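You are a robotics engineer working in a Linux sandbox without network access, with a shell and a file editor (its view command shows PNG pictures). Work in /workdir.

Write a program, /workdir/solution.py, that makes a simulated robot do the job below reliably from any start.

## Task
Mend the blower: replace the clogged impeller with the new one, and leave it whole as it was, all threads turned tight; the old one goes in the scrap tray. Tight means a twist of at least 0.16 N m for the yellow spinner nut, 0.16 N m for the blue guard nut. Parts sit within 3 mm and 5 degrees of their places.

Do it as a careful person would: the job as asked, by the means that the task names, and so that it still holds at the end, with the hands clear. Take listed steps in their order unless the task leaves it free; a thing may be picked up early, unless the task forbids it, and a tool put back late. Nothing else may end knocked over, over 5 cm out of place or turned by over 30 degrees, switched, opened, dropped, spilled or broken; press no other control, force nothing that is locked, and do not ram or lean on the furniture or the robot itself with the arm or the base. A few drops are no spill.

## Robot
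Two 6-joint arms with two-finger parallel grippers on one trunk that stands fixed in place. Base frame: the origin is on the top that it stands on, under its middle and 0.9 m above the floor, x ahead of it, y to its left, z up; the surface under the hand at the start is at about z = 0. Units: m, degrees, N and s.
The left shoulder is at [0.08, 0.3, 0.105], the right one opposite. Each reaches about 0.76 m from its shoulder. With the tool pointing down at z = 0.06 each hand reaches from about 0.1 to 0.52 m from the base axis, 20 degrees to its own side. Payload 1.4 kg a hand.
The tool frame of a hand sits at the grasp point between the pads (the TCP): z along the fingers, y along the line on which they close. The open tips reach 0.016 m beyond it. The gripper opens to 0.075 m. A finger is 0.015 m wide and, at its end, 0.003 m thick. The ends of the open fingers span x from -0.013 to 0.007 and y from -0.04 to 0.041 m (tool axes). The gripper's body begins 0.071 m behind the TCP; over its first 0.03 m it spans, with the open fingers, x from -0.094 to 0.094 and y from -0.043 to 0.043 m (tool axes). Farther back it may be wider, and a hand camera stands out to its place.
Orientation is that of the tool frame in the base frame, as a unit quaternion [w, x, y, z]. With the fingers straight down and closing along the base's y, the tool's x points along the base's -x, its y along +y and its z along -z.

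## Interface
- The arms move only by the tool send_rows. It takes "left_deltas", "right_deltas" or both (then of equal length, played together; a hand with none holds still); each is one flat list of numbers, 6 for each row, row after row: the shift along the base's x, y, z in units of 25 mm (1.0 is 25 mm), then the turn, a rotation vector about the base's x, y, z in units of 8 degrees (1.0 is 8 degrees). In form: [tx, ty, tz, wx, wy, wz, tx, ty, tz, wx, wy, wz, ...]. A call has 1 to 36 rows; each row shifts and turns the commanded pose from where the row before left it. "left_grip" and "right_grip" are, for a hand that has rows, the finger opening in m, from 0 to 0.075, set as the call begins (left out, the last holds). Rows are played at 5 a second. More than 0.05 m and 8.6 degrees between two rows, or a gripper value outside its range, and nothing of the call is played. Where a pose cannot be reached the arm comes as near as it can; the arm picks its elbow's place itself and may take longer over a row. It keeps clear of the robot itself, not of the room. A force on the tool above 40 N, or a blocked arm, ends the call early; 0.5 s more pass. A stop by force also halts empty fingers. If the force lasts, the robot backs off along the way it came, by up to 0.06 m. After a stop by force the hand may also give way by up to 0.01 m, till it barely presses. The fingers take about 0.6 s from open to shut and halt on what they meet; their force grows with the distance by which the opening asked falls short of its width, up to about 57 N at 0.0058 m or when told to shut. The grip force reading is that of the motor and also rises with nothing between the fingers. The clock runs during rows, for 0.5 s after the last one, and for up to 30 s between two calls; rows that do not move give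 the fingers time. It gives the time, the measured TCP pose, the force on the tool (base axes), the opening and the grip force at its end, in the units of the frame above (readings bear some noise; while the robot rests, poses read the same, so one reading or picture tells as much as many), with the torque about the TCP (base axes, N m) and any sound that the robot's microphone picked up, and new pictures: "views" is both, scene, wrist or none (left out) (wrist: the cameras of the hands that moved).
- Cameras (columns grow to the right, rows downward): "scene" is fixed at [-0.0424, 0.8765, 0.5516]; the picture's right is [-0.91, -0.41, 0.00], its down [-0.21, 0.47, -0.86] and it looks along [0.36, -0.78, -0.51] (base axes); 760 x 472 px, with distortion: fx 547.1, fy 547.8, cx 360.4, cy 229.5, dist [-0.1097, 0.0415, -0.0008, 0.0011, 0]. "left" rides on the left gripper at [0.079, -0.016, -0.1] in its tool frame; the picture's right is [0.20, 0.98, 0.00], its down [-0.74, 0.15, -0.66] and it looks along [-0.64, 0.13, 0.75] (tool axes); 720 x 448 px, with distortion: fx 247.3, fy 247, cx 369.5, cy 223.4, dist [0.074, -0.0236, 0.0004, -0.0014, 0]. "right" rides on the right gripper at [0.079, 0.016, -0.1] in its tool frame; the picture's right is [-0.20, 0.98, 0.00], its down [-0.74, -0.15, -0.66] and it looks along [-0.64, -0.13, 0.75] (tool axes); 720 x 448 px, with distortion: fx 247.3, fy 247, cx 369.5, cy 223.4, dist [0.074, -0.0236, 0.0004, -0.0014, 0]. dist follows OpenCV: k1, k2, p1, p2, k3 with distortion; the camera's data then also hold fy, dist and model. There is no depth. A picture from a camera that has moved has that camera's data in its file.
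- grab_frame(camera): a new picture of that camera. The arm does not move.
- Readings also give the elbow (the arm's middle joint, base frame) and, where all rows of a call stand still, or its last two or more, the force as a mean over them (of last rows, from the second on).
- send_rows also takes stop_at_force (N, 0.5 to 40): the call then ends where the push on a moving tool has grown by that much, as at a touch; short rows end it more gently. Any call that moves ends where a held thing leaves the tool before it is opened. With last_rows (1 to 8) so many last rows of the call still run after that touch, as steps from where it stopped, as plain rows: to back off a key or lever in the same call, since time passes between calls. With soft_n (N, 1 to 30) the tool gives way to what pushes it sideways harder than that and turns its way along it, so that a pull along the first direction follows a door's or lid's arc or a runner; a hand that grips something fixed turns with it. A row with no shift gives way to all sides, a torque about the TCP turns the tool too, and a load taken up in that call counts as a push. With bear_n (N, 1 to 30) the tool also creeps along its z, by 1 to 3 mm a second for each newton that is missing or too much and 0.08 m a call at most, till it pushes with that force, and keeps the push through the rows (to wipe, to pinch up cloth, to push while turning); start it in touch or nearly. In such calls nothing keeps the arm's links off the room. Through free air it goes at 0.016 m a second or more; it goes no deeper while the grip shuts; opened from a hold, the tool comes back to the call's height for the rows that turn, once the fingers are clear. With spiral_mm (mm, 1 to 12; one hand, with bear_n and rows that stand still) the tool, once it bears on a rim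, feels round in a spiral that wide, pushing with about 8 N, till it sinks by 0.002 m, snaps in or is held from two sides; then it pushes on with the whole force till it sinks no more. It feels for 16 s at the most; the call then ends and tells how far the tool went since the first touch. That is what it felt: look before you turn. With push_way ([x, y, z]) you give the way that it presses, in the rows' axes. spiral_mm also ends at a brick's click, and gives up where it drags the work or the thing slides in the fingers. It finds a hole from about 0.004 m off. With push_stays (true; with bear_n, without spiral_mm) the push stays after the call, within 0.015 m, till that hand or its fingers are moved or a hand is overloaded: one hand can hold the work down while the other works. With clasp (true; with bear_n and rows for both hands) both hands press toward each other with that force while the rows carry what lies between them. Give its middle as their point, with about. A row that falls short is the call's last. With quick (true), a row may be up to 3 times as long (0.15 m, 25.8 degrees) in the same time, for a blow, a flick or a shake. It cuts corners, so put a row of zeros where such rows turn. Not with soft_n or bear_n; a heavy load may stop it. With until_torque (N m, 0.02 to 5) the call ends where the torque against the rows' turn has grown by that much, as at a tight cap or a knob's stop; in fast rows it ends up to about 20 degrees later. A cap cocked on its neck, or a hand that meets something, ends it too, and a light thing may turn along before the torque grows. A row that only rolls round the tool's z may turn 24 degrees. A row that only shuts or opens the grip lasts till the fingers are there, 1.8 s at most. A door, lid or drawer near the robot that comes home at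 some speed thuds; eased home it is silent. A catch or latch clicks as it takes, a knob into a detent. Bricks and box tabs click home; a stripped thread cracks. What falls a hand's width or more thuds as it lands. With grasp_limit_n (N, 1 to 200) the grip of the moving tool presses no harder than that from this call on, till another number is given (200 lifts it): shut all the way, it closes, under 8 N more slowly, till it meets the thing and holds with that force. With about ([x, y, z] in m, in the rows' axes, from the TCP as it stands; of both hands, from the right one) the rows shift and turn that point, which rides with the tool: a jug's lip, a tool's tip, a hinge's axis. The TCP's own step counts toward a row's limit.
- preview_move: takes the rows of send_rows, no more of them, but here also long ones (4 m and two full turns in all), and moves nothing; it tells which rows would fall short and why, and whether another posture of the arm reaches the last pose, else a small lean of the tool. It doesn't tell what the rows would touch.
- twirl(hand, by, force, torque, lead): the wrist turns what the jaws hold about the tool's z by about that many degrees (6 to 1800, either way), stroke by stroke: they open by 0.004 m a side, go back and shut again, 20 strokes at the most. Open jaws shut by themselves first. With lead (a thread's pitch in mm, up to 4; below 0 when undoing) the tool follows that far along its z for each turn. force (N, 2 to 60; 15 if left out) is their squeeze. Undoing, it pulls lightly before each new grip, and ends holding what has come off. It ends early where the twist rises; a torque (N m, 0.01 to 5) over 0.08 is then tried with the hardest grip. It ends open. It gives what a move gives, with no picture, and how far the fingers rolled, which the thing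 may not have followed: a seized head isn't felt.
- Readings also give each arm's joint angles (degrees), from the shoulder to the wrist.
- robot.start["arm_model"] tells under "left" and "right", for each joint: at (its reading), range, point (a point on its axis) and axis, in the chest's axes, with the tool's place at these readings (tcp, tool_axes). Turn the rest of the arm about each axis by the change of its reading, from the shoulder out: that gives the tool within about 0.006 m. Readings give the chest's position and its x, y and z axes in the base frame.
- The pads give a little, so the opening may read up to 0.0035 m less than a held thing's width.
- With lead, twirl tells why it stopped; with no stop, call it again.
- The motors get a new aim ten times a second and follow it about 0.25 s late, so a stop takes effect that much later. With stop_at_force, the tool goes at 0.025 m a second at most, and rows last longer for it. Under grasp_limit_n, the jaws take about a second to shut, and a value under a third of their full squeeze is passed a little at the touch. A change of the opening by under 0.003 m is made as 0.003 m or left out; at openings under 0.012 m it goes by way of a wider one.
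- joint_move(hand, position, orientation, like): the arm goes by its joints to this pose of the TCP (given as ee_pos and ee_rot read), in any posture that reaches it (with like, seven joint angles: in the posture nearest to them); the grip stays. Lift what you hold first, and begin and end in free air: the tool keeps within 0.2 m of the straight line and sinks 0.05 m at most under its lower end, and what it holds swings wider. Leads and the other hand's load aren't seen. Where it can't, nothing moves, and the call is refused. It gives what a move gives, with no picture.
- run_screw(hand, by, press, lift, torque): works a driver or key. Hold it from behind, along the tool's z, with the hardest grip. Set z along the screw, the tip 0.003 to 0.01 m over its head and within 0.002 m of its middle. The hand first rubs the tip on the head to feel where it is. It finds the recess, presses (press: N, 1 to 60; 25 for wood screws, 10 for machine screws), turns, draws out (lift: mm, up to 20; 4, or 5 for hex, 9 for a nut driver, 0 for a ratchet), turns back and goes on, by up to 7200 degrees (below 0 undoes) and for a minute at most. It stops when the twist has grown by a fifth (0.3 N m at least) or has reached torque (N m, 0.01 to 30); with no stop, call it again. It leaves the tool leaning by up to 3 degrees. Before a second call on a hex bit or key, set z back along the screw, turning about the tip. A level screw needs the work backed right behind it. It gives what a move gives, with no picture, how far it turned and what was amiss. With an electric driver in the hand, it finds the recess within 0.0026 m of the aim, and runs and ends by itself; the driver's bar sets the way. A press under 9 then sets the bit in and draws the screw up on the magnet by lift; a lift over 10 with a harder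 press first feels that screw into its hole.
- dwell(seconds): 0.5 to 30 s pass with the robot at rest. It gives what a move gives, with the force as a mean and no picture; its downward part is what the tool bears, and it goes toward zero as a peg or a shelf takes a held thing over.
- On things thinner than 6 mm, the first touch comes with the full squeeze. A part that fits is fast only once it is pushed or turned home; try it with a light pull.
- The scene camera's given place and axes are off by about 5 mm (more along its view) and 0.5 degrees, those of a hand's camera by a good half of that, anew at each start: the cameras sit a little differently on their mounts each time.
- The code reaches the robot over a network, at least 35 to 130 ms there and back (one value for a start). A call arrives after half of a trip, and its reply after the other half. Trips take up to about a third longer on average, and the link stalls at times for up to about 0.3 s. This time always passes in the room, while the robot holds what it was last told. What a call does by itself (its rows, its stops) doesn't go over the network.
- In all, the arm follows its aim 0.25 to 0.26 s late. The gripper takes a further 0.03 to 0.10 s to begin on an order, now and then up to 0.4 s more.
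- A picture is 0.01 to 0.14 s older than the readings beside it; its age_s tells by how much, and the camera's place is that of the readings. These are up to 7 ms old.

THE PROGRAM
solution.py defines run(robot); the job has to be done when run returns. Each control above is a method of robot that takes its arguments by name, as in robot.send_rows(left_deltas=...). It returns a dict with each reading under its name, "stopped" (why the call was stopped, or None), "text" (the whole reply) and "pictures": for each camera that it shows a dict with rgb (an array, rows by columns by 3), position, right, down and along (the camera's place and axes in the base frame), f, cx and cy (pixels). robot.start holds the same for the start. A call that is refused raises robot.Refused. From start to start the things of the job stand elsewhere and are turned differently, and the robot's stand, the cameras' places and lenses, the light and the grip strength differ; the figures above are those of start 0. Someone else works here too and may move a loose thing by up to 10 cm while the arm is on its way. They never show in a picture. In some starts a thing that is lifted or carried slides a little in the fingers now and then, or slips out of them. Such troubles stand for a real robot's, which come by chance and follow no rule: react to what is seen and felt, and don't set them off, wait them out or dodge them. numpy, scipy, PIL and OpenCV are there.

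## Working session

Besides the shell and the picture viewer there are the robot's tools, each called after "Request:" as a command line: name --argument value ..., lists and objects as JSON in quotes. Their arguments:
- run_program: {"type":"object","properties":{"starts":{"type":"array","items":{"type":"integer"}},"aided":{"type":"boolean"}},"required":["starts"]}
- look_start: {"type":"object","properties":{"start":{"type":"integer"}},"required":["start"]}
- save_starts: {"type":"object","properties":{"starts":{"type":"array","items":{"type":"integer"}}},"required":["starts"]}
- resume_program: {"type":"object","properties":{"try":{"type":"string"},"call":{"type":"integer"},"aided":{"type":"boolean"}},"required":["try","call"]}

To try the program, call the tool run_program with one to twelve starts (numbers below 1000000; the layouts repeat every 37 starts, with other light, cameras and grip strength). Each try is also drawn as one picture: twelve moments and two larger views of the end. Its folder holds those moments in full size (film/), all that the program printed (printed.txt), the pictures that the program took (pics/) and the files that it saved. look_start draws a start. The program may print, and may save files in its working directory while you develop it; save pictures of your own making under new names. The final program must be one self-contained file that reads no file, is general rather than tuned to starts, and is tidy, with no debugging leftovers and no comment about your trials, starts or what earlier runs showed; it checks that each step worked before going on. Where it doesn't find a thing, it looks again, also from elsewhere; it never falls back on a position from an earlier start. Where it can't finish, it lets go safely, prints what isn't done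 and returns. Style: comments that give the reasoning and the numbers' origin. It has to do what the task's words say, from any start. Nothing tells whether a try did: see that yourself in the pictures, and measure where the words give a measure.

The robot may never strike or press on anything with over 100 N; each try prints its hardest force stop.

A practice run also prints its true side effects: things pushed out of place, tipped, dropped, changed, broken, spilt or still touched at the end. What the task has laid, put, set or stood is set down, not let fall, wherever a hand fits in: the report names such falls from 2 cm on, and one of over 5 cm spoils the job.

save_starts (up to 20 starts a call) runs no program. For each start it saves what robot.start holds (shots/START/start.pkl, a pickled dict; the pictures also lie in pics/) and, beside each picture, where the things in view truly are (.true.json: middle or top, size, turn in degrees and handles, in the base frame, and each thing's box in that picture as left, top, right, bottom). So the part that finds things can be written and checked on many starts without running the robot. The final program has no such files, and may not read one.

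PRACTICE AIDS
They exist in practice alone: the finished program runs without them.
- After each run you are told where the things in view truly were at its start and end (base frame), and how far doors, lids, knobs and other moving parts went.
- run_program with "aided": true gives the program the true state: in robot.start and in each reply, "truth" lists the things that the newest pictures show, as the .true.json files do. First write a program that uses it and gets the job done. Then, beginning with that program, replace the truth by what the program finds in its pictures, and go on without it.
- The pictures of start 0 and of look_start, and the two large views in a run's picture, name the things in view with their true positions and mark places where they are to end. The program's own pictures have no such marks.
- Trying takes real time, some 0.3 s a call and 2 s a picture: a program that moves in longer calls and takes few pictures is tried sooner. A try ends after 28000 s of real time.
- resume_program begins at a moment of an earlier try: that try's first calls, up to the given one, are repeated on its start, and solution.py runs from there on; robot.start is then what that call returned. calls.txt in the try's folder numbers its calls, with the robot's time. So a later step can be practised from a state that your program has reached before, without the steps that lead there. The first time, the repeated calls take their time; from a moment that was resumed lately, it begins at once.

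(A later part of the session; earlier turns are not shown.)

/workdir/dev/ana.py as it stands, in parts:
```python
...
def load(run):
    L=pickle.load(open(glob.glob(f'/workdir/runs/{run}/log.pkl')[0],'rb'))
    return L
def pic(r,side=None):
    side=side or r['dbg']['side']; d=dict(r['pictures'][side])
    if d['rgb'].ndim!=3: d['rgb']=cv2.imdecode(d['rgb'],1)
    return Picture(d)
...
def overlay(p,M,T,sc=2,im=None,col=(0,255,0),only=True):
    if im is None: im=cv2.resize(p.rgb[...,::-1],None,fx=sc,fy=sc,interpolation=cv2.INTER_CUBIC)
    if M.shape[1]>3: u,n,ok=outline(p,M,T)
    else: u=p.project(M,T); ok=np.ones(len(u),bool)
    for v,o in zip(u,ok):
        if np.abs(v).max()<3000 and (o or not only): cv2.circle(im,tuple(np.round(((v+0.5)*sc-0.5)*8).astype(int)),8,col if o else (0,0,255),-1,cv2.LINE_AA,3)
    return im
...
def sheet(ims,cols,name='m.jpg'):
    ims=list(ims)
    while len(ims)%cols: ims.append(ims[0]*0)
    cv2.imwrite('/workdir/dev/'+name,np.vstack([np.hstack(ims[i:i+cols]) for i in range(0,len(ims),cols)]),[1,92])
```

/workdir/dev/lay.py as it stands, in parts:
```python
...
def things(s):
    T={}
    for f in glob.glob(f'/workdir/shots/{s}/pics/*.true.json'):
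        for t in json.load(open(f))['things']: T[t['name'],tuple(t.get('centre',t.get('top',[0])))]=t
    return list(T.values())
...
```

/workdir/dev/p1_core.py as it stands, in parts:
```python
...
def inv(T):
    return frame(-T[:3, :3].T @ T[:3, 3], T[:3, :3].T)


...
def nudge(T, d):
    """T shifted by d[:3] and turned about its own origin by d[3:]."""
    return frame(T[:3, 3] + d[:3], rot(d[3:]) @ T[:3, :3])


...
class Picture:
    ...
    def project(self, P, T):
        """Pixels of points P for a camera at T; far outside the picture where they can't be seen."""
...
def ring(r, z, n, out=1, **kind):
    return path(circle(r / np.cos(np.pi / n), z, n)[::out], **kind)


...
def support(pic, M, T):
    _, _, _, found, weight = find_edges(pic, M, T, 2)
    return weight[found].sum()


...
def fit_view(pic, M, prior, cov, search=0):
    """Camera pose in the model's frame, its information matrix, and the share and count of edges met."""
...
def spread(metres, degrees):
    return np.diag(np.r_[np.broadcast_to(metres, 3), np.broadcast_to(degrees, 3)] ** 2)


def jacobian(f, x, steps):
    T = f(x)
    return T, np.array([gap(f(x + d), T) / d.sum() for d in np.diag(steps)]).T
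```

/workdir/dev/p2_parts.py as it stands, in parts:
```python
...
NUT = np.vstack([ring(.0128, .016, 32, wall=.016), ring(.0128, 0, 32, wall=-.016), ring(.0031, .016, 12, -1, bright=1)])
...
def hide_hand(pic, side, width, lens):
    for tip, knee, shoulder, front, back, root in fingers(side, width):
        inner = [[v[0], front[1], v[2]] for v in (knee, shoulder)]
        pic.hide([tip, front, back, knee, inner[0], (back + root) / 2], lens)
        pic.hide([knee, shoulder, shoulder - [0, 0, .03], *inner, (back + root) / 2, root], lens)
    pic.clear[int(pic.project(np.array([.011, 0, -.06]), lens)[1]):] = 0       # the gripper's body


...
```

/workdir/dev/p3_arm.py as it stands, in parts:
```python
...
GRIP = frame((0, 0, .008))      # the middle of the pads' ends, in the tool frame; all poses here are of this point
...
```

```bash
cd /workdir/dev; cat dbg.py; cat h1.py; cat mk.sh; cat n.sh; cat off.py; cat ana.py; cat lm.py; cat fake.py
```

```text
# ======== dev harness
import pickle, traceback, time, zlib, base64
LOG = []
NOTES = open('notes.txt', 'w')
np.set_printoptions(linewidth=250, suppress=True, precision=4)
BASE = [0]
def say(*a):
    print('#%d t=%.0f' % (len(LOG) - 1 + BASE[0], LOG[-1]['clock']), *a, file=NOTES, flush=True)
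def pack(r):
    r = dict(r); r['pictures'] = {k: {**v, 'rgb': cv2.imencode('.png', v['rgb'])[1]} for k, v in r.get('pictures', {}).items()}
    return r
class Rec:
    def __init__(s, robot):
        s.robot = robot; s.start = robot.start; s.Refused = robot.Refused; LOG.append(pack(robot.start))
    def __getattr__(s, name):
        def f(**k):
            r = getattr(s.robot, name)(**k); e = pack(r); e['call'] = (name, k); LOG.append(e); return r
        return f
def extra(r):
    std = ('clock', 'left_', 'right_', 'chest', 'left joints', 'right joints', 'truth', 'stops so far')
    return ' | '.join(l for l in r.get('text', '').split('\n') if l and not l.startswith(std))
MM = [1000, 1000, 1000, 1, 1, 1]
def v1(v): return '[' + ' '.join('%.1f' % x for x in v) + ']'
def truth(r, name): return [t for t in r.get('truth', []) if name in t['name'] and 'centre' in t]
def caller():
    import sys
    f, n = sys._getframe(2), []
    while f and len(n) < 3:
        c = f.f_code.co_name
        if c not in ('send', 'note', 'f', 'w', 'run', 'look', 'line', 'swing', '<lambda>'): n.append(c)
        f = f.f_back
    return '<'.join(n[:2])
_note = Arm.note
def note(s, reply):
    _note(s, reply)
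    LOG[-1]['dbg'] = dict(side=s.side, q=s.q, sent=getattr(s, 'sent', None), aim=getattr(s, 'aim', None), bias=s.bias, errors=s.errors, mount=s.mount, pose=s.pose(), tcp=s.tcp, held=s.held if s.load else None, load=s.load and s.load.name)
    if hasattr(s, 'aim'):
        a = s; say(caller(), a.side[0], v1(a.pose()[:3, 3] * 1000), 'y%.0f l%.0f' % (heading(a.pose()), np.degrees(np.arccos(min(1, -a.pose()[2, 2])))), 'miss', v1(gap(a.pose(), a.pose(a.aim)) * MM), 'F', v1(a.force), 'Mz %.2f' % a.moment[2], 'w%.1f' % (a.width * 1000), 'P' if a.picture else '', extra(a.reply))
Arm.note = note
def wrapm(cls, name, after):
    g = getattr(cls, name)
    def w(s, *a, **k):
        r = g(s, *a, **k); after(s, r, *a, **k); return r
    setattr(cls, name, w)
def last(s): return 'share %.2f n %d chi %.0f ' % s.last[:3] + v1(s.last[3] * MM)
def o1(s, T, arm, model, slot, *a, **k):
    LOG[-1].setdefault('fits', []).append((model, T, s.x.copy(), slot))
    say('     obs', 'ok' if T is not None else 'FAIL', last(s), v1(s.x[slot] * [1000, 1000, 1, 1000]))
wrapm(Survey, 'observe', o1)
wrapm(Survey, 'observe_fingers', lambda s, r, arm: say('     fingers', r, last(s), 'err', v1(arm.errors * ([1] * 6 + [1000] * 6 + [1] * 3))))
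def tr(j, thing, P):
    name = {'blower': 'yellow' if j.yellow.fitted else 'spare', 'blue nut': 'blue', 'yellow nut': 'yellow', 'guard': 'inlet'}.get(thing.name, thing.name)
    t = truth(j.arm.reply, name)
    if not t or P is None: return ''
    t = min(t, key=lambda t: norm(np.array(t['centre'][:2]) - P[:2, 3]))
    c = apply(P, (0, 0, t['size'][2] / 2)) if name != 'spare' else apply(P, (0, .0105, .064))
    return 'est-truth ' + v1((c - t['centre']) * 1000) + ' yaw %.0f/%.0f tilt %s' % (heading(P), t['yaw'], t['tilt'])
wrapm(Job, 'spot', lambda j, r, thing, *a: say('     spot', thing.name, None if r[0] is None else v1(np.r_[r[0][:2, 3] * 1000, heading(r[0])]), '%.2f' % r[1], tr(j, thing, r[0])))
wrapm(Job, 'watch', lambda j, r, thing, **k: say('     watch', thing.name, r, tr(j, j.blower if thing.fitted else thing, (j.blower if thing.fitted else thing).place)))
def o2(j, r):
    a = j.arm; P = a.pose() @ a.held; LOG[-1]['held'] = a.held
    say('     held', last(j.survey), 'to seat', v1(gap(P, j.survey.where(Survey.BLOWER) @ a.load.seat) * MM), 'tilt %.1f' % np.degrees(np.arccos(min(1, P[2, 2]))), tr(j, a.load, P))
wrapm(Job, 'see_held', o2)
wrapm(Job, 'is_free', lambda j, r, nut: say('     is_free', r, 'rise %.2f' % (nut.rise * 1000), v1(np.array(j.pull) * 1000)))
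def freeze(job):
    keep = [(a.robot, a.reply, a.picture) for a in job.arms]
    for a in job.arms: a.robot = a.reply = a.picture = None
    class P(pickle.Pickler):
        def persistent_id(s, o):
            if isinstance(o, type) and o.__name__ in globals() and o is globals()[o.__name__] and o.__module__ == Job.__module__: return o.__name__
            if isinstance(o, np.ndarray): return next((n for n in ('NUT', 'GUARD', 'IMPELLER', 'TRAY') if globals()[n] is o), None)
    import io; f = io.BytesIO(); P(f).dump(job)
    for a, k in zip(job.arms, keep): a.robot, a.reply, a.picture = k
    return zlib.compress(f.getvalue())
def thaw(data, robot):
    class U(pickle.Unpickler):
        def persistent_load(s, n): return globals()[n]
    import io; job = U(io.BytesIO(zlib.decompress(data))).load()
    for a in job.arms: a.robot = robot; a.reply = robot.start
    return job
STATE = None
def mark(job, i):
    open('state_%02d.bin' % i, 'wb').write(pickle.dumps((i, len(LOG) - 1 + BASE[0], freeze(job))))
def hook(job, i): pass
def run(robot):
    try:
        robot = Rec(robot); first = 0
        if STATE:
            first, BASE[0], data = pickle.loads(base64.b64decode(STATE)); job = thaw(data, robot)
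        else: job = Job(robot)
        for i, (f, *a) in list(enumerate(job.steps()))[first:]:
            mark(job, i); say('=====', i, getattr(f, '__name__', ''), *[p.name for p in a])
            if hook(job, i): break
            f(*a)
        say('===== end'); print('ran to the end', LOG[-1]['clock'])
    except Exception: say(traceback.format_exc()); print('step', i, traceback.format_exc()[-150:])
    finally: pickle.dump(LOG, open('log.pkl', 'wb'))
def scan(job):
    arm=job.arm; robot=arm.robot.robot; out=np.sign(arm.foot[1]); f=open('scan.txt','w')
    for bearing in (40,-40):
      arm.travel(arm.facing(apply(level(*arm.foot,out*bearing),(.28,0,TRAVEL))))
      for z in (.012,.03,.133):
        for turn in (0,40,-40,80,-80):
            for lean in (0,10,20,35):
                if bearing<0 and (z!=.03 or lean in (10,35)): continue
                az=out*bearing; rs=np.arange(.28,.085,-.01)
                Ts=[arm.sent]+[downward(apply(level(*arm.foot,az),(r,0,z)),az+turn,lean)@inv(GRIP) for r in rs]
                rows=[gap(b,a)/([.025]*3+[8.]*3) for a,b in zip(Ts,Ts[1:])]
                try: t=robot.preview_move(**{arm.side+'_deltas':np.ravel(rows).tolist()})
                except Exception as e: t={'text':'EXC '+str(e)}
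                print(arm.side,bearing,z,turn,lean,'|',t['text'].replace('\n',' // '),file=f,flush=True)
def hook(job,i):
    if i!=2: return
    arm=job.arm; x,y=job.blower.place[:2,3]
    key=0 if y>0 else 34 if x<.22 else 23 if x>.33 else 4
    nuts=sorted(job.blue,key=lambda n:norm(job.seat(n)[:2,3]-arm.foot)); nut=nuts[key in (23,4)]
    if key==0: scan(job); job.TEST=.0075
    job.unscrew(nut); job.lift(nut)
    if key in (34,23): job.park(nut)
    say('===== screw on')
    if key==4:
        job.TWIST=.9
        def tighten(nut,hold,first):
            for yaw in np.arange(job.yaw(arm.pose(),hold)-3,first,-3):
                job.stroke(nut,hold,yaw,rate=7.,still=2,look=len(LOG)%4==0)
                if arm.moment[2]>.9 or 'crack' in arm.reply['text']: return True
            return False
        job.tighten=tighten
    job.screw_on(nut)
    say('===== loosen')
    hold=grasp(nut,job.nut_lean(nut)); first,last=job.sweep(nut,hold); job.approach(nut,lambda p:turned(p,first)@hold)
    arm.send([],grip=0.,still=1)
    for yaw in np.arange(first+2,first+50,2): job.stroke(nut,hold,yaw,rate=7.,still=2)
    return True
#!/bin/bash
# mk.sh [hookfile] [statefile]
cd /workdir/dev; cat p1_core.py p2_parts.py p3_arm.py p4_job.py dbg.py > ../solution.py
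[ -n "$1" ] && [ "$1" != - ] && cat $1 >> ../solution.py
[ -n "$2" ] && { echo "STATE = '$(base64 -w0 $2)'" >> ../solution.py; python3 -c "import pickle;print('resume call',pickle.load(open('$2','rb'))[:2])"; }
python3 -m py_compile ../solution.py
#!/bin/bash
# n.sh run from to [width]  : compact notes between call numbers
awk -v a=$2 -v b=$3 '/^#/{n=substr($1,2)+0; if(n>=a&&n<=b) print}' /workdir/runs/$1/notes.txt | grep -v -E "${X:-watch blower|obs ok}" | sed -E 's/ t=[0-9]+//; s/ miss / m/; s/  +/ /g' | cut -c1-${4:-150}
# offline replay helpers: job state at a logged call
from ana import *
class R0: pass
def unpack(r):
    r=dict(r); r['pictures']={k:{**v,'rgb':cv2.imdecode(v['rgb'],1) if v['rgb'].ndim!=3 else v['rgb']} for k,v in r.get('pictures',{}).items()}; return r
def jobat(L,i,run=None,step=None):
    r=R0(); r.start=unpack(L[0])
    if step is None: job=Job(r)
    else:
        import zlib
        class U(pickle.Unpickler):
            def persistent_load(s,n): return globals()[n]
        job=U(io.BytesIO(zlib.decompress(pickle.load(open(f'/workdir/runs/{run}/state_{step:02d}.bin','rb'))[2]))).load()
    setcall(job,L,i); return job
def setcall(job,L,i):
    d=L[i]['dbg']; a=job.arm=job.arms[d['side']=='right']; a.errors=d['errors'].copy(); job.survey.x[job.survey.own[a.side]]=a.errors
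    a.mount=d['mount']; a.note(unpack(L[i]))
import sys,pickle,glob,numpy as np,cv2,importlib.util,io,os
np.set_printoptions(linewidth=200,suppress=True,precision=2)
src=''.join(open(f).read() for f in sorted(glob.glob('/workdir/dev/p[0-9]_*.py')))
exec(src,globals())
def load(run):
    L=pickle.load(open(glob.glob(f'/workdir/runs/{run}/log.pkl')[0],'rb'))
    return L
def pic(r,side=None):
    side=side or r['dbg']['side']; d=dict(r['pictures'][side])
    if d['rgb'].ndim!=3: d['rgb']=cv2.imdecode(d['rgb'],1)
    return Picture(d)
def cam(r):
    d=r['dbg']; return d['pose']@inv(GRIP)@nudge(d['mount'],d['errors'][9:])
def blower(L,i):
    for r in L[i::-1]:
        if 'fits' in r: return level(*r['fits'][-1][2][30:33])
def overlay(p,M,T,sc=2,im=None,col=(0,255,0),only=True):
    if im is None: im=cv2.resize(p.rgb[...,::-1],None,fx=sc,fy=sc,interpolation=cv2.INTER_CUBIC)
    if M.shape[1]>3: u,n,ok=outline(p,M,T)
    else: u=p.project(M,T); ok=np.ones(len(u),bool)
    for v,o in zip(u,ok):
        if np.abs(v).max()<3000 and (o or not only): cv2.circle(im,tuple(np.round(((v+0.5)*sc-0.5)*8).astype(int)),8,col if o else (0,0,255),-1,cv2.LINE_AA,3)
    return im
def top(p,T,z,half=.125,res=.0003,c=(0,0)):
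    a=np.arange(-half,half,res); X,Y=np.meshgrid(a+c[0],-a+c[1]); u=p.project(np.stack([X,Y,X*0+z],-1),T).astype(np.float32)
    return cv2.remap(p.rgb[...,::-1],u[...,0],u[...,1],cv2.INTER_CUBIC)
def gam(im,g=.55): return (255*(im/255.)**g).astype(np.uint8)
def sheet(ims,cols,name='m.jpg'):
    ims=list(ims)
    while len(ims)%cols: ims.append(ims[0]*0)
    cv2.imwrite('/workdir/dev/'+name,np.vstack([np.hstack(ims[i:i+cols]) for i in range(0,len(ims),cols)]),[1,92])
import sys,cv2,numpy as np,pickle,glob
# lm.py run cols scale idx[:cam] ...
run,cols,sc=sys.argv[1],int(sys.argv[2]),float(sys.argv[3]); ims=[]
L=pickle.load(open(glob.glob(f'/workdir/runs/{run}*/log.pkl')[0],'rb'))
A=sys.argv[4:] or [f'{i}:{c}' for i,r in enumerate(L) for c in r.get('pictures',{}) if i]
for a in A:
    i,_,c=a.partition(':'); P=L[int(i)]['pictures']; c=c or [k for k in P if k!='scene'][0]
    im=P[c]['rgb']; im=(im if im.ndim==3 else cv2.imdecode(im,1))[...,::-1].copy(); im=cv2.resize(im,(int(720*sc),int(448*sc)),interpolation=cv2.INTER_AREA if sc<1 else cv2.INTER_CUBIC)
    cv2.putText(im,a,(4,16),0,0.55,(0,255,255),2); ims.append(im)
while len(ims)%cols: ims.append(ims[0]*0)
cv2.imwrite('/workdir/dev/m.jpg',np.vstack([np.hstack(ims[i:i+cols]) for i in range(0,len(ims),cols)]),[1,92])
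# dry run against a kinematic stand-in with stubbed vision, to catch plain errors and planning failures
import sys,pickle,numpy as np,importlib.util,os,time,cv2,traceback
sys.path.insert(0,'/workdir/dev'); from lay import things
os.makedirs('/tmp/fk',exist_ok=True); os.chdir('/tmp/fk')
sp=importlib.util.spec_from_file_location('s','/workdir/solution.py'); m=importlib.util.module_from_spec(sp); sys.modules['s']=m; sp.loader.exec_module(m)
J={}
class Fake:
    class Refused(Exception): pass
    def __init__(s,n):
        s.start=pickle.load(open(f'/workdir/shots/{n}/start.pkl','rb'))
        for p in s.start['pictures'].values(): p['rgb']=p['rgb'][:8,:8].copy()
        s.r=dict(s.start); s.T={}; s.C={}; s.M={}; s.t=0; s.q={}; s.pics=0; s.low=1
        for h in('left','right'):
            s.T[h]=m.frame(s.r[h+'_ee_pos'],m.Rotation.from_quat(np.roll(s.r[h+'_ee_rot'],-1)).as_matrix()); s.C[h]=m.Chain(s.r['arm_model'][h],np.array(s.r['chest position'])); s.M[h]=m.inv(s.T[h])@m.Picture(s.r['pictures'][h]).T; s.q[h]=s.C[h].ik(s.T[h])
    def send_rows(s,**k):
        r=dict(s.r); r['pictures']={}; r['stopped']=None; r['text']=''; job=J['job']
        for h in('left','right'):
            if h+'_deltas' not in k: continue
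            R=np.reshape(k[h+'_deltas'],(-1,6))*([.025]*3+[8]*3); assert 1<=len(R)<=36; s.t+=len(R)*.2+.6; f=3 if k.get('quick') else 1
            if 'until_torque' in k and [p for p in job.parts if p.fitted and p.rise<0]: R=R[:4]
            for d in R:
                assert m.norm(d[:3])<.05*f and m.norm(d[3:])<8.6*f,d
                s.T[h]=m.nudge(s.T[h],d); q=s.C[h].ik(s.T[h],s.q[h]); s.q[h]=s.q[h] if q is None else q
            T=s.T[h].copy(); a=job.arm; r[h+'_wrist_force']=[0,0,0]; r[h+'_moment']=[0,0,0]
            if h+'_grip' in k: r[h+'_gripper_width']=max(k[h+'_grip'],.024)
            if a.load and a.side==h and not a.load.fitted and 'lower' in [f.name for f in traceback.extract_stack()]:
                P=T@m.GRIP@a.held; on=m.norm(P[:2,3]-job.blower.place[:2,3])<.11
                z=(a.load.entry-.001 if a.load.model is m.NUT else a.load.seat[2,3]) if on else 0
                pen=max(0,z-P[2,3]); T[2,3]+=pen; r[h+'_wrist_force']=[0,0,pen*2500]
            nut=[p for p in job.parts if p.fitted and p.rise<0]
            if nut:
                r[h+'_moment']=[0,0,.4]
                if 'until_torque' in k: r['stopped']='torque'; s.T[h]=T
            q=s.q[h]=s.C[h].ik(T,s.q[h]) if s.C[h].ik(T,s.q[h]) is not None else s.C[h].ik(T); r[h+'_ee_pos']=T[:3,3].tolist(); r[h+'_ee_rot']=np.roll(m.Rotation.from_matrix(T[:3,:3]).as_quat(),1).tolist(); r[h+'_joint angles']=np.insert(q,2,0).tolist()
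            if 'views' in k: s.pics+=1; c=T@s.M[h]; r['pictures'][h]={**s.start['pictures'][h],'position':c[:3,3],'right':c[:3,0],'down':c[:3,1],'along':c[:3,2]}
        r['clock']=s.t; s.r=r; return r
def go(n):
    TT=things(n); tt={t['name']:t for t in TT if 'centre' in t}; lv=lambda n:m.level(*tt[n]['centre'][:2],tt[n]['yaw'])
    G=m.GRID; bare=((G[...,0]>-.075)&(np.abs(G[...,1])<.69)&(G[...,0]<.54)).astype(np.uint8)
    for t in TT:
        if 'corners' in t: cv2.fillPoly(bare,[np.array([m.cell(np.array(c)) for c in t['corners']])],0)
    for y in(.3,-.3): cv2.rectangle(bare,m.cell(np.array([.02,y-.105])),m.cell(np.array([.1,y+.105])),0,-1)
    cv2.rectangle(bare,m.cell(np.array([-.1,-.2])),m.cell(np.array([.08,.2])),0,-1)
    m.bare_counter=lambda *a:(bare>0,bare>=0)
    init=m.Job.__init__
    def i2(s,r): init(s,r); J['job']=s
    m.Job.__init__=i2
    def spot(s,t,z=0): return lv({'blower':'grey inlet guard'}.get(t.name,t.name)),1
    def watch(s,t,**k):
        s.arm.look(); t=s.blower if t.fitted else t
        if t.place is None: t.place=spot(s,t)[0]
        if t is s.blower: s.survey.expect(s.survey.BLOWER,t.place,0,0)
        return True
    m.Job.spot=spot; m.Job.watch=watch; m.Job.see_held=lambda s:s.arm.look(); m.Survey.observe=lambda *a:np.eye(4); m.Survey.observe_fingers=lambda *a:True
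    def is_free(s,nut): s.arm.line(m.lifted(s.arm.pose(),.004),still=1,look=True); s.arm.line(m.lifted(s.arm.pose(),-.004)); return nut.fitted and nut.rise>.0059
    m.Job.is_free=is_free
    m.LOG.clear(); t=time.time(); f=Fake(n); m.NOTES=open(f'notes{n}.txt','w'); print(n,end=' '); m.run(f); j=J['job']; m.Job.__init__=init
    print('   cpu %.0f sim %.0f calls %d pics %d'%(time.time()-t,f.t,len(m.LOG),f.pics),'spots',[np.round(p.place[:2,3],2).tolist() for p in j.parts[:4] if p.place is not None],flush=True)
for n in sys.argv[1:]: go(int(n))
```

```bash
cd /workdir/dev; ls ../runs ../runs/010* | head -60; for r in ../runs/009*/ ../runs/010*/; do echo $r; done; grep -h "held share" ../runs/010*/notes.txt | cut -c1-190 | head -40
```

```text
../runs:
002_start1
004_start0
005_start0
006_start0
007_start1
007_start2
007_start23
007_start3
007_start4
007_start5
007_start6
007_start9
008_start0
008_start23
008_start3
008_start4
009_start0
009_start23
009_start34
009_start4
010_start0
010_start23
010_start34
010_start4

../runs/010_start0:
calls.txt
film
film.png
log.pkl
notes.txt
pics
printed.txt
scan.txt
solution.py
state_00.bin
state_01.bin
state_02.bin

../runs/010_start23:
calls.txt
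film
film.png
log.pkl
notes.txt
pics
printed.txt
solution.py
state_00.bin

../runs/010_start34:
calls.txt
film
film.png
log.pkl
notes.txt
pics
printed.txt
solution.py
../runs/009_start0/
../runs/009_start23/
../runs/009_start34/
../runs/009_start4/
../runs/010_start0/
../runs/010_start23/
../runs/010_start34/
../runs/010_start4/
#77 t=180      held share 0.50 n 15 chi 3 [-3.5 -0.0 3.6 0.0 8.6 -0.0] to seat [1.6 1.9 30.6 0.3 -0.6 107.8] tilt 0.6 est-truth [4.6 0.9 -2.9] yaw 18/-71 tilt 1
#80 t=185      held share 0.57 n 17 chi 3 [-3.4 -0.1 3.4 -0.0 8.8 0.1] to seat [180.0 21.7 -78.9 -0.1 0.2 142.1] tilt 0.2 est-truth [4.0 2.8 -3.4] yaw 52/-37 tilt 0
#99 t=204      held share 0.65 n 20 chi 1 [-0.3 0.3 0.2 0.1 1.0 -0.1] to seat [177.3 18.4 -97.0 0.4 1.3 142.0] tilt 1.0 est-truth [2.7 0.0 -0.5] yaw 52/-37 tilt 0
#104 t=211      held share 0.53 n 16 chi 5 [-5.9 0.0 5.3 -0.1 11.5 -0.0] to seat [1.3 -2.4 31.4 -9.4 -4.0 157.1] tilt 7.3 est-truth [1.3 0.0 -0.1] yaw 67/-21 tilt 8
#108 t=214      held share 0.55 n 17 chi 0 [-0.9 0.2 0.7 0.0 0.6 -0.0] to seat [1.5 -0.9 11.1 0.1 -0.1 157.8] tilt 0.1 est-truth [0.9 0.1 0.6] yaw 67/-21 tilt 1
#111 t=217      held share 0.17 n 5 chi 1 [-4.0 0.1 -1.2 -0.0 1.5 -0.0] to seat [0.4 -1.0 10.5 0.2 -0.1 157.8] tilt 0.2 est-truth [0.6 0.0 -0.0] yaw 67/-21 tilt 1
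#116 t=221      held share 0.47 n 14 chi 0 [-1.0 0.1 0.7 -0.0 0.6 -0.0] to seat [0.0 -1.9 10.1 0.2 0.7 157.4] tilt 0.5 est-truth [1.4 -0.9 0.6] yaw 67/-22 tilt 1
#121 t=225      held share 0.48 n 14 chi 0 [-1.4 0.1 1.1 -0.0 2.4 -0.0] to seat [-0.5 -1.6 9.5 0.4 0.1 157.7] tilt 0.3 est-truth [0.7 -0.7 1.0] yaw 67/-21 tilt 1
#126 t=230      held share 0.63 n 19 chi 0 [-0.3 0.2 -0.2 0.0 0.3 -0.0] to seat [0.0 -1.5 7.3 -0.4 -1.5 158.0] tilt 1.1 est-truth [0.7 -0.1 -0.2] yaw 67/-21 tilt 2
#137 t=246      held share 0.50 n 15 chi 5 [-5.4 0.1 5.4 -0.1 11.1 -0.1] to seat [0.1 0.6 32.3 -9.6 -4.6 159.0] tilt 7.5 est-truth [1.8 0.7 0.8] yaw 69/-17 tilt 8
#141 t=250      held share 0.40 n 12 chi 4 [-4.6 -0.2 4.0 -0.2 11.5 0.2] to seat [0.2 -0.9 11.4 0.2 0.2 158.6] tilt 0.2 est-truth [0.6 0.2 0.9] yaw 68/-17 tilt 0
#143 t=251      held share 0.43 n 13 chi 4 [-4.7 -0.1 4.2 -0.1 11.4 0.2] to seat [-0.1 -1.2 10.7 0.2 0.3 158.6] tilt 0.3 est-truth [1.3 -0.2 1.2] yaw 68/-17 tilt 0
#145 t=253      held share 0.34 n 10 chi 4 [-4.8 -0.1 4.2 -0.1 11.3 0.1] to seat [-0.2 -1.3 10.8 0.3 0.3 158.6] tilt 0.3 est-truth [1.3 -0.2 1.3] yaw 68/-17 tilt 0
#149 t=256      held share 0.17 n 5 chi 2 [-6.0 0.2 1.9 -0.1 0.8 0.0] to seat [0.1 -1.4 10.8 0.1 -0.0 159.0] tilt 0.1 est-truth [0.1 1.2 1.3] yaw 69/-17 tilt 1
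#155 t=262      held share 0.53 n 16 chi 0 [-0.9 0.2 1.4 0.0 0.6 -0.0] to seat [0.5 -2.6 6.1 -0.7 0.0 158.5] tilt 0.5 est-truth [1.4 1.4 -0.4] yaw 68/-15 tilt 0
#49 t=144      held share 0.52 n 14 chi 4 [-6.7 -0.2 2.6 -0.1 10.2 0.2] to seat [-0.4 -0.2 28.1 0.3 -0.7 142.2] tilt 0.6 est-truth [2.6 1.8 -2.4] yaw 55/-146 tilt 0
#53 t=151      held share 0.38 n 11 chi 1 [-4.3 0.5 0.3 0.1 -1.3 -0.1] to seat [0.2 0.7 32.6 5.7 3.2 -133.8] tilt 5.1 est-truth [3.2 2.6 -3.0] yaw 138/-63 tilt 5
#58 t=155      held share 0.39 n 11 chi 2 [-6.0 0.4 1.7 0.1 -4.1 0.0] to seat [0.5 1.5 12.2 0.0 0.1 -133.7] tilt 0.1 est-truth [2.0 3.0 -3.3] yaw 139/-63 tilt 0
#61 t=157      held share 0.31 n 9 chi 1 [-3.8 0.4 -0.2 0.2 -0.2 -0.1] to seat [-1.4 0.6 10.1 -0.4 -0.2 -133.7] tilt 0.3 est-truth [2.4 3.0 -2.4] yaw 139/-63 tilt 0
#66 t=161      held share 0.42 n 13 chi 1 [-2.1 0.4 0.6 0.2 0.5 -0.1] to seat [-1.4 0.7 10.0 -0.3 -0.2 -133.6] tilt 0.3 est-truth [2.2 3.4 -0.5] yaw 139/-64 tilt 1
#71 t=165      held share 0.43 n 13 chi 1 [-2.0 0.3 0.6 0.2 1.3 -0.1] to seat [-0.9 1.3 10.6 -0.1 -0.1 -133.8] tilt 0.1 est-truth [2.8 2.9 -0.9] yaw 139/-64 tilt 1
#77 t=170      held share 0.33 n 10 chi 1 [-2.4 0.5 1.0 0.2 -0.3 -0.1] to seat [-1.6 0.2 6.5 -0.2 -0.2 -133.8] tilt 0.2 est-truth [3.4 2.8 -1.0] yaw 138/-64 tilt 1
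```

```bash
cd /workdir/dev; cat > v1.py <<'E'
from off import *
ims=[]
for run,idx in (('010_start34',(77,108,111,126)),('010_start4',(49,58,66,77)),('009_start4',None)):
    L=load(run)
    if idx is None: idx=[i for i,r in enumerate(L) if 'held' in r and 'nut' in (r['dbg']['load'] or '')][-4:]; print(idx,[L[i]['dbg']['load'] for i in idx])
    for i in idx:
        r=L[i]; d=r['dbg']; p=pic(r); lens=inv(GRIP)@nudge(d['mount'],d['errors'][9:]); T=inv(r['held'])@lens
        hide_hand(p,d['side'],r[d['side']+'_gripper_width'],nudge(d['mount'],d['errors'][9:]))
        sc=4; im=overlay(p,NUT,T,sc); c=(p.project(np.array([0,0,.008]),T)*sc).astype(int)
        ims.append(im[c[1]-170:c[1]+170,c[0]-190:c[0]+190])
sheet(ims,4)
E
python3 v1.py
```

```text
[125, 195, 198, 295] ['blue nut', 'yellow nut', 'yellow nut', 'yellow nut']
```

View /workdir/dev/m.jpg

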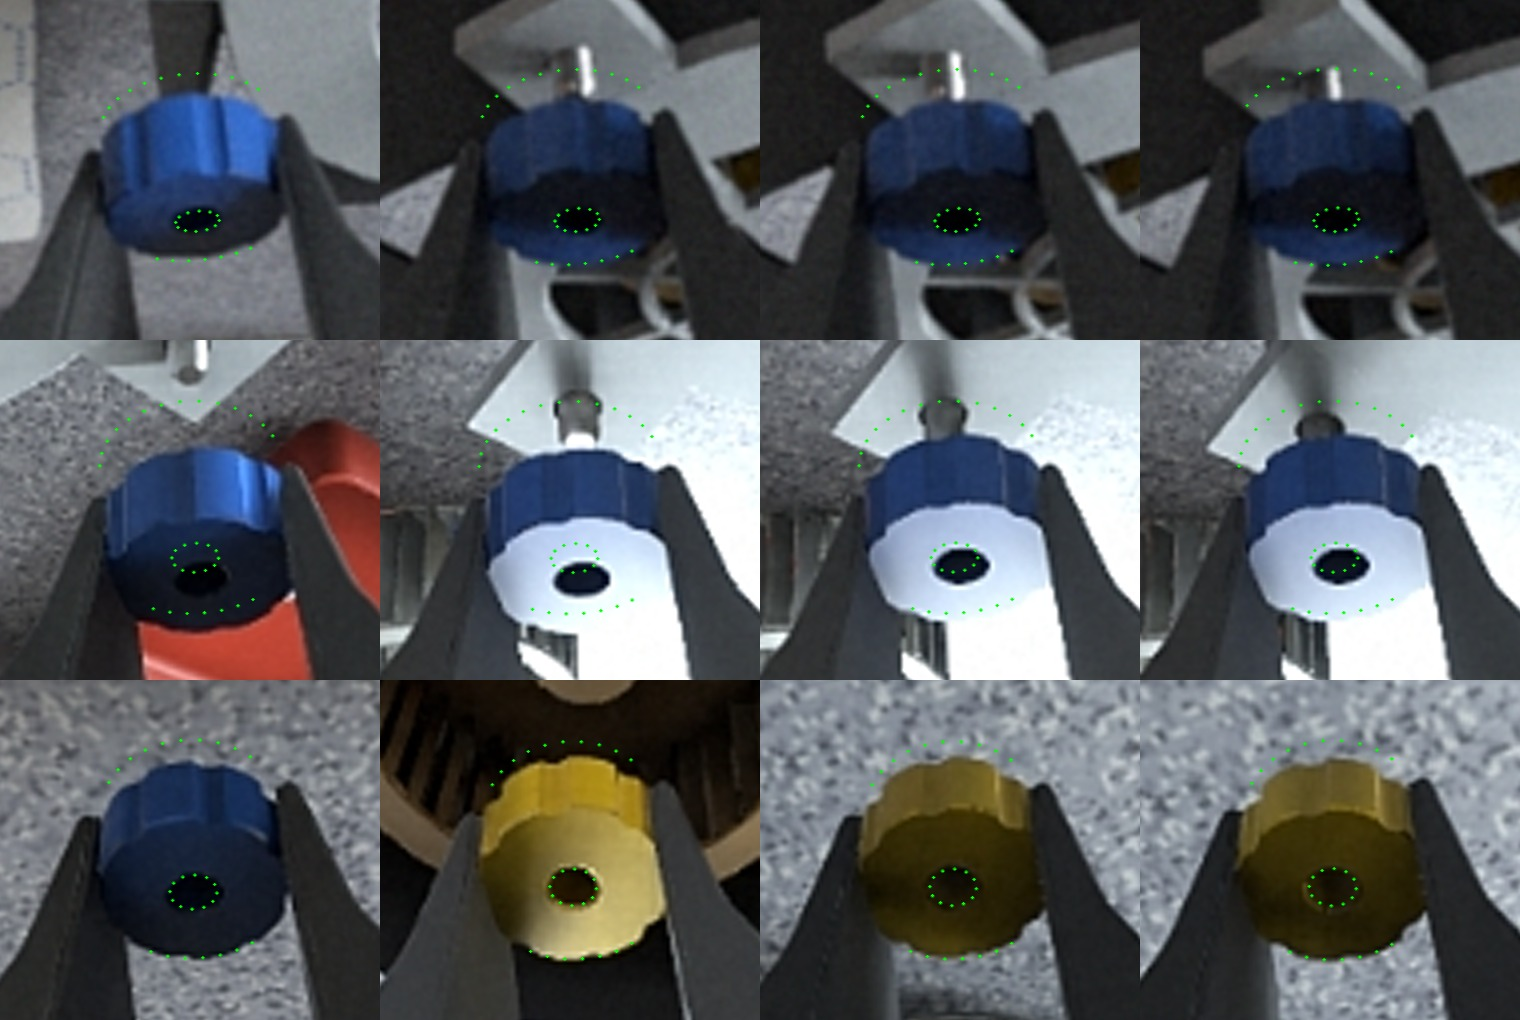

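```bash
cd /workdir/dev; cat > v2.py <<'E'
from off import *
TOP=np.vstack([ring(.0127,.016,32,wall=.012),ring(.0032,.016,12,-1,bright=1)])
zs=np.arange(0,.009,.0005)
for run in ('010_start34','010_start4','009_start4','009_start34','009_start0'):
    L=load(run); tot={}
    for i,r in enumerate(L):
        if not('held' in r and 'nut' in (r['dbg']['load'] or '')): continue
        d=r['dbg']; p=pic(r); lens=inv(GRIP)@nudge(d['mount'],d['errors'][9:])
        hide_hand(p,d['side'],r[d['side']+'_gripper_width'],nudge(d['mount'],d['errors'][9:]))
        T0,J=jacobian(lambda x: inv(nudge(r['held'],x))@lens,np.zeros(6),[1e-5]*3+[.01]*3)
        S=J@spread([.003,.001,.001],[.3,.3,.3])@J.T+spread(.0001,.03)
        T,_,share,met=fit_view(p,TOP,T0,S,8)
        if share>.8: tot.setdefault(d['load'],[]).append([support(p,ring(.0127,z,32,wall=-.012),T) for z in zs])
    for k,v in tot.items(): print(run,k,len(v),np.mean(v,0).round(1))
print(zs*1000)
E
python3 v2.py; ls ../runs/009_start4/film | tail -5; tail -3 ../runs/009_start4/calls.txt | cut -c1-200; python3 - <<'E'
import json,glob
for f in ['/workdir/shots/4/pics/000_scene.true.json']:
    for t in json.load(open(f)):
        if 'nut' in str(t.get('name')): print(t)
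E
```

```text
010_start34 blue nut 6 [1.2 1.1 1.  0.8 0.8 2.1 3.3 4.9 5.3 5.2 4.9 4.3 2.7 0.9 0.1 0.2 0.3 0.3]
010_start4 blue nut 1 [0.4 0.3 0.  0.  0.  4.3 6.1 5.6 5.4 5.4 5.4 4.7 1.  0.  0.  0.  0.  0. ]
009_start4 blue nut 2 [1.3 1.9 2.  2.5 2.7 4.5 6.  6.2 6.4 6.5 5.9 6.  6.  4.2 2.6 0.9 0.  0. ]
009_start4 yellow nut 2 [1.  2.3 2.7 4.1 4.2 4.9 5.3 5.3 5.3 5.2 5.2 5.2 4.7 3.4 1.9 0.9 0.9 0.4]
009_start34 blue nut 2 [0.6 0.8 1.1 1.9 3.8 6.8 7.5 7.2 7.2 7.1 7.1 7.  7.  4.5 2.5 1.  0.  0. ]
009_start0 blue nut 1 [1.4 1.8 2.3 2.1 1.9 1.6 2.7 6.6 6.6 6.6 6.7 6.7 5.1 1.  0.  0.  0.  0. ]
009_start0 yellow nut 1 [4.7 4.6 4.6 4.4 4.4 3.4 2.8 2.8 1.5 1.4 0.  0.  0.  0.  0.  0.  0.  0. ]
[0.  0.5 1.  1.5 2.  2.5 3.  3.5 4.  4.5 5.  5.5 6.  6.5 7.  7.5 8.  8.5]
07_213s.png
08_271s.png
09_356s.png
10_444s.png
11_522s.png
294 518.9 s send_rows
295 520.1 s send_rows
296 521.7 s send_rowsTraceback (most recent call last):
  File "<stdin>", line 4, in <module>
AttributeError: 'str' object has no attribute 'get'
```

```bash
cd /workdir/dev; python3 - <<'E'
from lay import things
for t in things(4):
    if 'nut' in t['name']: print(t)
E
X='xxxx' ./n.sh 009_start4 290 297 200; ls ../runs/009_start4/film ../runs/009_start4 | tr '\n' ' '
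```

```text
{'name': 'yellow spinner nut', 'centre': [0.262, -0.119, 0.093], 'size': [0.026, 0.026, 0.016], 'yaw': -87.0, 'tilt': 0, 'foot_top_z': [0.085, 0.101]}
{'name': 'blue guard nut', 'centre': [0.258, -0.022, 0.129], 'size': [0.026, 0.026, 0.016], 'yaw': -87.0, 'tilt': 0, 'foot_top_z': [0.121, 0.137]}
{'name': 'blue guard nut', 'centre': [0.267, -0.217, 0.129], 'size': [0.026, 0.026, 0.016], 'yaw': -87.0, 'tilt': 0, 'foot_top_z': [0.121, 0.137]}
#290 travel<approach r [126.5 53.7 71.7] y80 l0 m[0.6 -0.3 -0.8 0.5 0.1 0.3] F [0.3 0.1 0.1] Mz -0.03 w42.1 P 
#290 obs ok share 0.80 n 37 chi 0 [-0.1 -0.3 0.1 0.0 -0.0 -0.0] [125.7 54.1 79.4 -0.1]
#290 watch yellow nut True est-truth [0.7 3.1 -0.1] yaw 79/-169 tilt 0
#291 travel<approach r [127.5 54.0 35.9] y80 l0 m[1.8 -0.1 1.5 0.1 0.1 0.1] F [-2.0 -4.0 -1.1] Mz 0.05 w42.1 P 
#291 obs ok share 0.67 n 31 chi 0 [0.1 1.0 0.2 0.0 -0.0 0.0] [126.5 53.8 79.4 -0.2]
#291 watch yellow nut True est-truth [1.5 2.8 -0.2] yaw 79/-169 tilt 0
#292 approach<pick r [129.6 52.8 14.2] y80 l0 m[3.0 -1.0 1.9 0.0 0.0 0.3] F [-0.5 0.0 0.3] Mz -0.02 w42.1 
#293 settle<approach r [126.9 53.9 11.4] y79 l0 m[0.4 0.1 -0.9 -0.0 0.1 -0.1] F [0.4 -1.2 0.1] Mz 0.02 w42.1 
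#294 pick<screw_on r [126.4 54.4 11.3] y79 l0 m[-0.1 0.6 -1.0 -0.0 0.1 -0.1] F [-0.3 -1.4 0.1] Mz -0.01 w23.0 
#295 lift<screw_on r [126.9 55.4 34.8] y79 l0 m[0.4 1.6 -2.5 0.1 0.2 -0.2] F [-0.6 -0.1 -1.3] Mz 0.03 w23.0 P 
#295 held share 0.66 n 19 chi 1 [-0.4 0.4 -0.3 0.2 -0.3 0.0] to seat [-140.7 172.1 -61.4 -0.1 -0.6 167.0] tilt 0.4 est-truth [1.4 2.3 -0.4] yaw 79/-169 tilt 0
#296 travel<line_up r [125.4 57.1 177.1] y79 l15 m[-1.5 1.7 -22.9 -2.3 0.7 0.2] F [0.3 1.8 -0.2] Mz 0.01 w0.0 heard: thud | stopped in row 5 (right hand): the held thing left the tool; the commanded p
#296 Traceback (most recent call last):
../runs/009_start4: calls.txt film film.png log.pkl notes.txt pics printed.txt solution.py state_00.bin state_01.bin state_02.bin state_03.bin state_04.bin state_05.bin state_06.bin state_07.bin state_08.bin  ../runs/009_start4/film: 00_0s.png 01_26s.png 02_52s.png 03_82s.png 04_107s.png 05_136s.png 06_171s.png 07_213s.png 08_271s.png 09_356s.png 10_444s.png 11_522s.png 
```

View /workdir/runs/009_start4/film/11_522s.png

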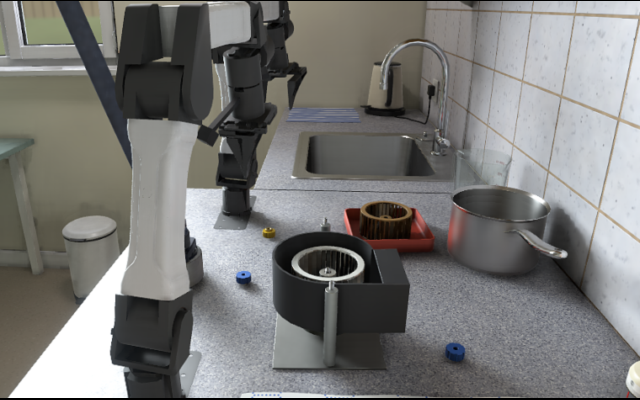

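```bash
cd /workdir/dev; X='watch|obs|held' ./n.sh 010_start34 105 131 125; X='watch|obs|held' ./n.sh 010_start4 58 80 125; cut -c1-150 ../runs/010_start0/scan.txt | head -8
```

```text
#105 travel<line_up r [187.0 -255.3 144.0] y67 l21 m[-1.0 -0.3 -0.0 0.1 -0.2 0.0] F [-0.3 0.2 1.0] Mz 0.04 w24.7 
#106 settle<line_up r [188.7 -255.0 143.0] y67 l21 m[0.7 -0.0 -1.0 0.0 -0.1 0.0] F [-0.4 -1.0 -1.3] Mz -0.01 w24.7 
#107 settle<line_up r [188.1 -254.6 143.8] y67 l21 m[0.1 0.4 -0.3 0.1 -0.0 0.2] F [-0.1 -1.2 -0.3] Mz -0.01 w24.7 
#109 travel<line_up r [187.1 -253.9 142.9] y67 l21 m[0.6 0.6 -0.1 0.1 0.0 0.2] F [1.0 -1.1 0.3] Mz 0.03 w24.7 
#110 settle<line_up r [186.9 -254.5 143.0] y67 l21 m[0.4 0.1 -0.0 0.1 0.1 0.0] F [0.4 0.8 0.7] Mz 0.02 w24.7 
#112 travel<line_up r [186.9 -254.5 143.1] y67 l21 m[0.7 0.1 0.1 0.1 0.1 0.0] F [0.7 0.2 0.5] Mz 0.00 w24.7 
#113 settle<line_up r [185.7 -254.8 143.6] y67 l21 m[-0.5 -0.2 0.5 0.1 -0.0 -0.0] F [0.3 0.1 0.3] Mz 0.01 w24.7 
#114 settle<line_up r [185.6 -254.4 142.7] y67 l21 m[-0.6 0.1 -0.3 0.1 0.1 0.2] F [0.2 0.2 0.1] Mz -0.03 w24.7 
#115 settle<line_up r [185.9 -254.5 142.7] y67 l20 m[-0.3 0.1 -0.4 -0.5 0.1 -0.3] F [1.2 -0.3 -0.5] Mz 0.01 w24.7 
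#117 travel<line_up r [186.3 -255.1 142.7] y67 l20 m[-0.0 -0.4 -0.4 -0.5 0.1 -0.4] F [0.0 1.7 -0.9] Mz -0.01 w24.7 
#118 settle<line_up r [186.7 -255.4 143.3] y67 l21 m[0.4 -0.6 0.2 -0.2 -0.0 0.0] F [-1.3 0.4 -0.5] Mz 0.03 w24.7 
#119 settle<line_up r [186.8 -255.0 143.4] y67 l21 m[0.5 -0.2 0.4 -0.1 -0.2 0.0] F [-0.7 0.8 0.9] Mz -0.02 w24.7 
#120 settle<line_up r [186.1 -254.9 142.0] y67 l21 m[-0.3 -0.1 -1.0 0.0 0.3 -0.1] F [-0.3 0.7 -0.4] Mz -0.02 w24.7 
#122 line_up<start_thread r [186.1 -255.0 142.2] y67 l21 m[-0.1 -0.3 0.2 0.0 0.3 -0.1] F [0.0 0.0 -0.4] Mz -0.01 w24.7 
#123 lower<start_thread r [185.7 -254.9 140.9] y67 l21 m[-0.5 -0.2 0.4 0.2 -0.0 -0.1] F [0.7 0.8 3.9] Mz 0.04 w24.7 
#124 lower<start_thread r [185.5 -254.4 139.9] y67 l21 m[-0.9 0.2 0.9 0.4 -0.0 -0.0] F [-0.4 0.5 6.2] Mz -0.01 w24.7 
#125 lower<start_thread r [186.0 -254.1 139.1] y67 l21 m[-0.8 0.6 1.5 0.5 -0.1 -0.1] F [-0.8 -0.9 11.2] Mz 0.04 w24.7 
#126 start_thread<screw_on r [185.9 -255.5 139.3] y67 l21 m[-0.9 -0.7 1.8 0.6 -0.2 -0.0] F [-1.0 -1.1 12.9] Mz 0.03 w24.7 P 
#127 stroke<start_thread r [187.0 -253.7 140.9] y25 l20 m[1.5 -0.0 2.2 -0.1 -0.2 0.3] F [0.7 -1.1 1.8] Mz 0.03 w24.7 
#128 stroke<start_thread r [187.7 -253.9 140.4] y-34 l21 m[2.4 -0.4 1.9 -0.1 -0.8 0.5] F [-0.4 0.5 2.6] Mz 0.01 w24.7 P 
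#129 is_free<start_thread r [184.3 -254.2 143.1] y-35 l21 m[-1.1 -0.8 0.8 -0.4 -0.2 0.1] F [-0.5 -0.8 -1.4] Mz 0.01 w24.7 P 
#130 is_free<start_thread r [184.3 -253.8 145.1] y-35 l21 m[-1.0 -0.4 0.8 -0.4 -0.2 0.1] F [-0.5 -1.7 -1.8] Mz 0.04 w24.7 P 
#131 is_free<start_thread r [184.2 -253.6 146.8] y-35 l21 m[-1.2 -0.2 0.5 -0.4 -0.1 0.1] F [0.0 -2.4 -0.8] Mz 0.07 w24.7 P 
#59 travel<line_up r [258.6 -15.1 145.9] y139 l15 m[0.4 1.4 0.8 0.1 -0.0 0.2] F [0.6 -0.2 0.3] Mz -0.01 w23.0 
#60 settle<line_up r [257.9 -16.4 144.9] y139 l15 m[-0.3 0.1 -0.2 -0.2 0.1 0.1] F [2.1 3.3 0.9] Mz -0.02 w23.0 
#62 travel<line_up r [257.5 -16.6 144.5] y138 l15 m[-1.0 -0.1 -0.6 -0.2 0.2 -0.2] F [0.9 0.4 1.1] Mz -0.01 w23.0 
#63 settle<line_up r [258.3 -15.3 145.8] y138 l15 m[-0.1 1.2 0.7 0.0 0.0 -0.1] F [0.6 0.1 0.1] Mz 0.04 w23.0 
#64 settle<line_up r [258.6 -16.9 144.3] y139 l15 m[0.2 -0.5 -0.8 -0.2 0.1 0.1] F [0.3 -0.2 0.6] Mz 0.00 w23.0 
#65 settle<line_up r [257.3 -16.1 144.2] y139 l15 m[-1.2 0.4 -0.9 -0.2 0.0 0.3] F [-0.6 0.5 0.4] Mz 0.01 w23.0 
#67 travel<line_up r [257.9 -15.9 144.9] y139 l15 m[-0.5 0.4 -0.2 -0.1 -0.0 0.3] F [-0.5 -1.0 -1.2] Mz 0.01 w23.0 
#68 settle<line_up r [258.2 -16.7 144.6] y138 l15 m[-0.2 -0.4 -0.5 0.3 -0.0 -0.1] F [-0.1 1.3 -0.3] Mz 0.02 w23.0 
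#69 settle<line_up r [258.6 -15.6 145.8] y139 l15 m[0.2 0.7 0.7 0.4 -0.1 0.1] F [-1.2 -0.9 -1.2] Mz -0.01 w23.0 
#70 settle<line_up r [258.1 -15.6 144.7] y139 l15 m[-0.3 0.7 -0.4 -0.1 -0.0 0.1] F [1.2 0.8 0.6] Mz 0.03 w23.0 
#72 line_up<start_thread r [257.9 -17.3 143.0] y139 l15 m[-0.7 -1.0 -1.1 -0.2 0.1 0.1] F [1.2 1.4 0.8] Mz 0.00 w23.0 
#73 lower<start_thread r [258.4 -17.5 141.7] y138 l15 m[-0.1 -1.2 -0.9 -0.2 0.1 -0.0] F [1.5 1.4 0.3] Mz 0.00 w23.0 
#74 lower<start_thread r [258.4 -17.2 141.3] y139 l15 m[-0.2 -1.5 0.2 -0.3 0.1 0.0] F [0.4 1.7 3.2] Mz -0.02 w23.0 
#75 lower<start_thread r [257.5 -16.5 140.9] y139 l15 m[-1.2 -1.2 1.3 -0.4 0.1 0.2] F [0.4 1.7 6.5] Mz -0.02 w23.0 
#76 lower<start_thread r [258.0 -16.8 140.7] y139 l15 m[-1.2 -1.6 2.6 -0.5 0.1 0.2] F [1.4 2.1 9.2] Mz -0.05 w23.0 
#77 start_thread<screw_on r [257.1 -16.1 141.1] y138 l15 m[-2.0 -0.9 3.0 -0.5 0.2 0.1] F [1.2 1.7 8.7] Mz -0.01 w23.0 P 
#78 stroke<start_thread r [261.1 -15.1 141.2] y97 l15 m[1.3 0.7 2.2 0.4 -0.4 0.5] F [1.1 2.0 5.4] Mz 0.02 w23.0 
#79 stroke<start_thread r [261.2 -17.9 140.0] y-23 l15 m[-0.4 0.2 1.3 0.0 -0.0 0.3] F [-3.4 -4.2 -0.5] Mz 0.01 w23.0 P 
#80 is_free<start_thread r [261.0 -17.8 140.5] y-23 l15 m[-0.5 0.4 -1.5 -0.1 0.1 0.2] F [-2.8 -2.8 -5.0] Mz -0.03 w23.0 P 
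left 40 0.012 0 0 | left hand would fall short: row 13, 14, 15, 16, 17, 18, 19, 20 (row 13: the arm would meet the robot's body; short by 0.004 m and 
left 40 0.012 0 10 | left hand would fall short: row 11, 12, 13, 14, 15, 16, 17, 18, 19, 20 (row 11: the arm would meet the robot's body; short by 0.0
left 40 0.012 0 20 | left hand would fall short: row 10, 11, 12, 13, 14, 15, 16, 17, 18, 19, 20 (row 10: the arm would meet the robot's body; short by
left 40 0.012 0 35 | left hand would fall short: row 9, 10, 11, 12, 13, 14, 15, 16, 17, 18, 19, 20 (row 9: the arm would meet the robot's body; short 
left 40 0.012 40 0 | left hand would fall short: row 17, 18, 19, 20 (row 17: the arm would meet the robot's body; short by 0.005 m and 0.0 degrees; no
left 40 0.012 40 10 | left hand would fall short: row 17, 18, 19, 20 (row 17: the arm would meet the robot's body; short by 0.01 m and 0.0 degrees; no
left 40 0.012 40 20 | left hand would fall short: row 16, 17, 18, 19, 20 (row 16: the arm would meet the robot's body; short by 0.005 m and 0.0 degree
left 40 0.012 40 35 | left hand would fall short: row 15, 16, 17, 18, 19, 20 (row 15: the arm would meet the robot's body; short by 0.004 m and 0.0 de
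```

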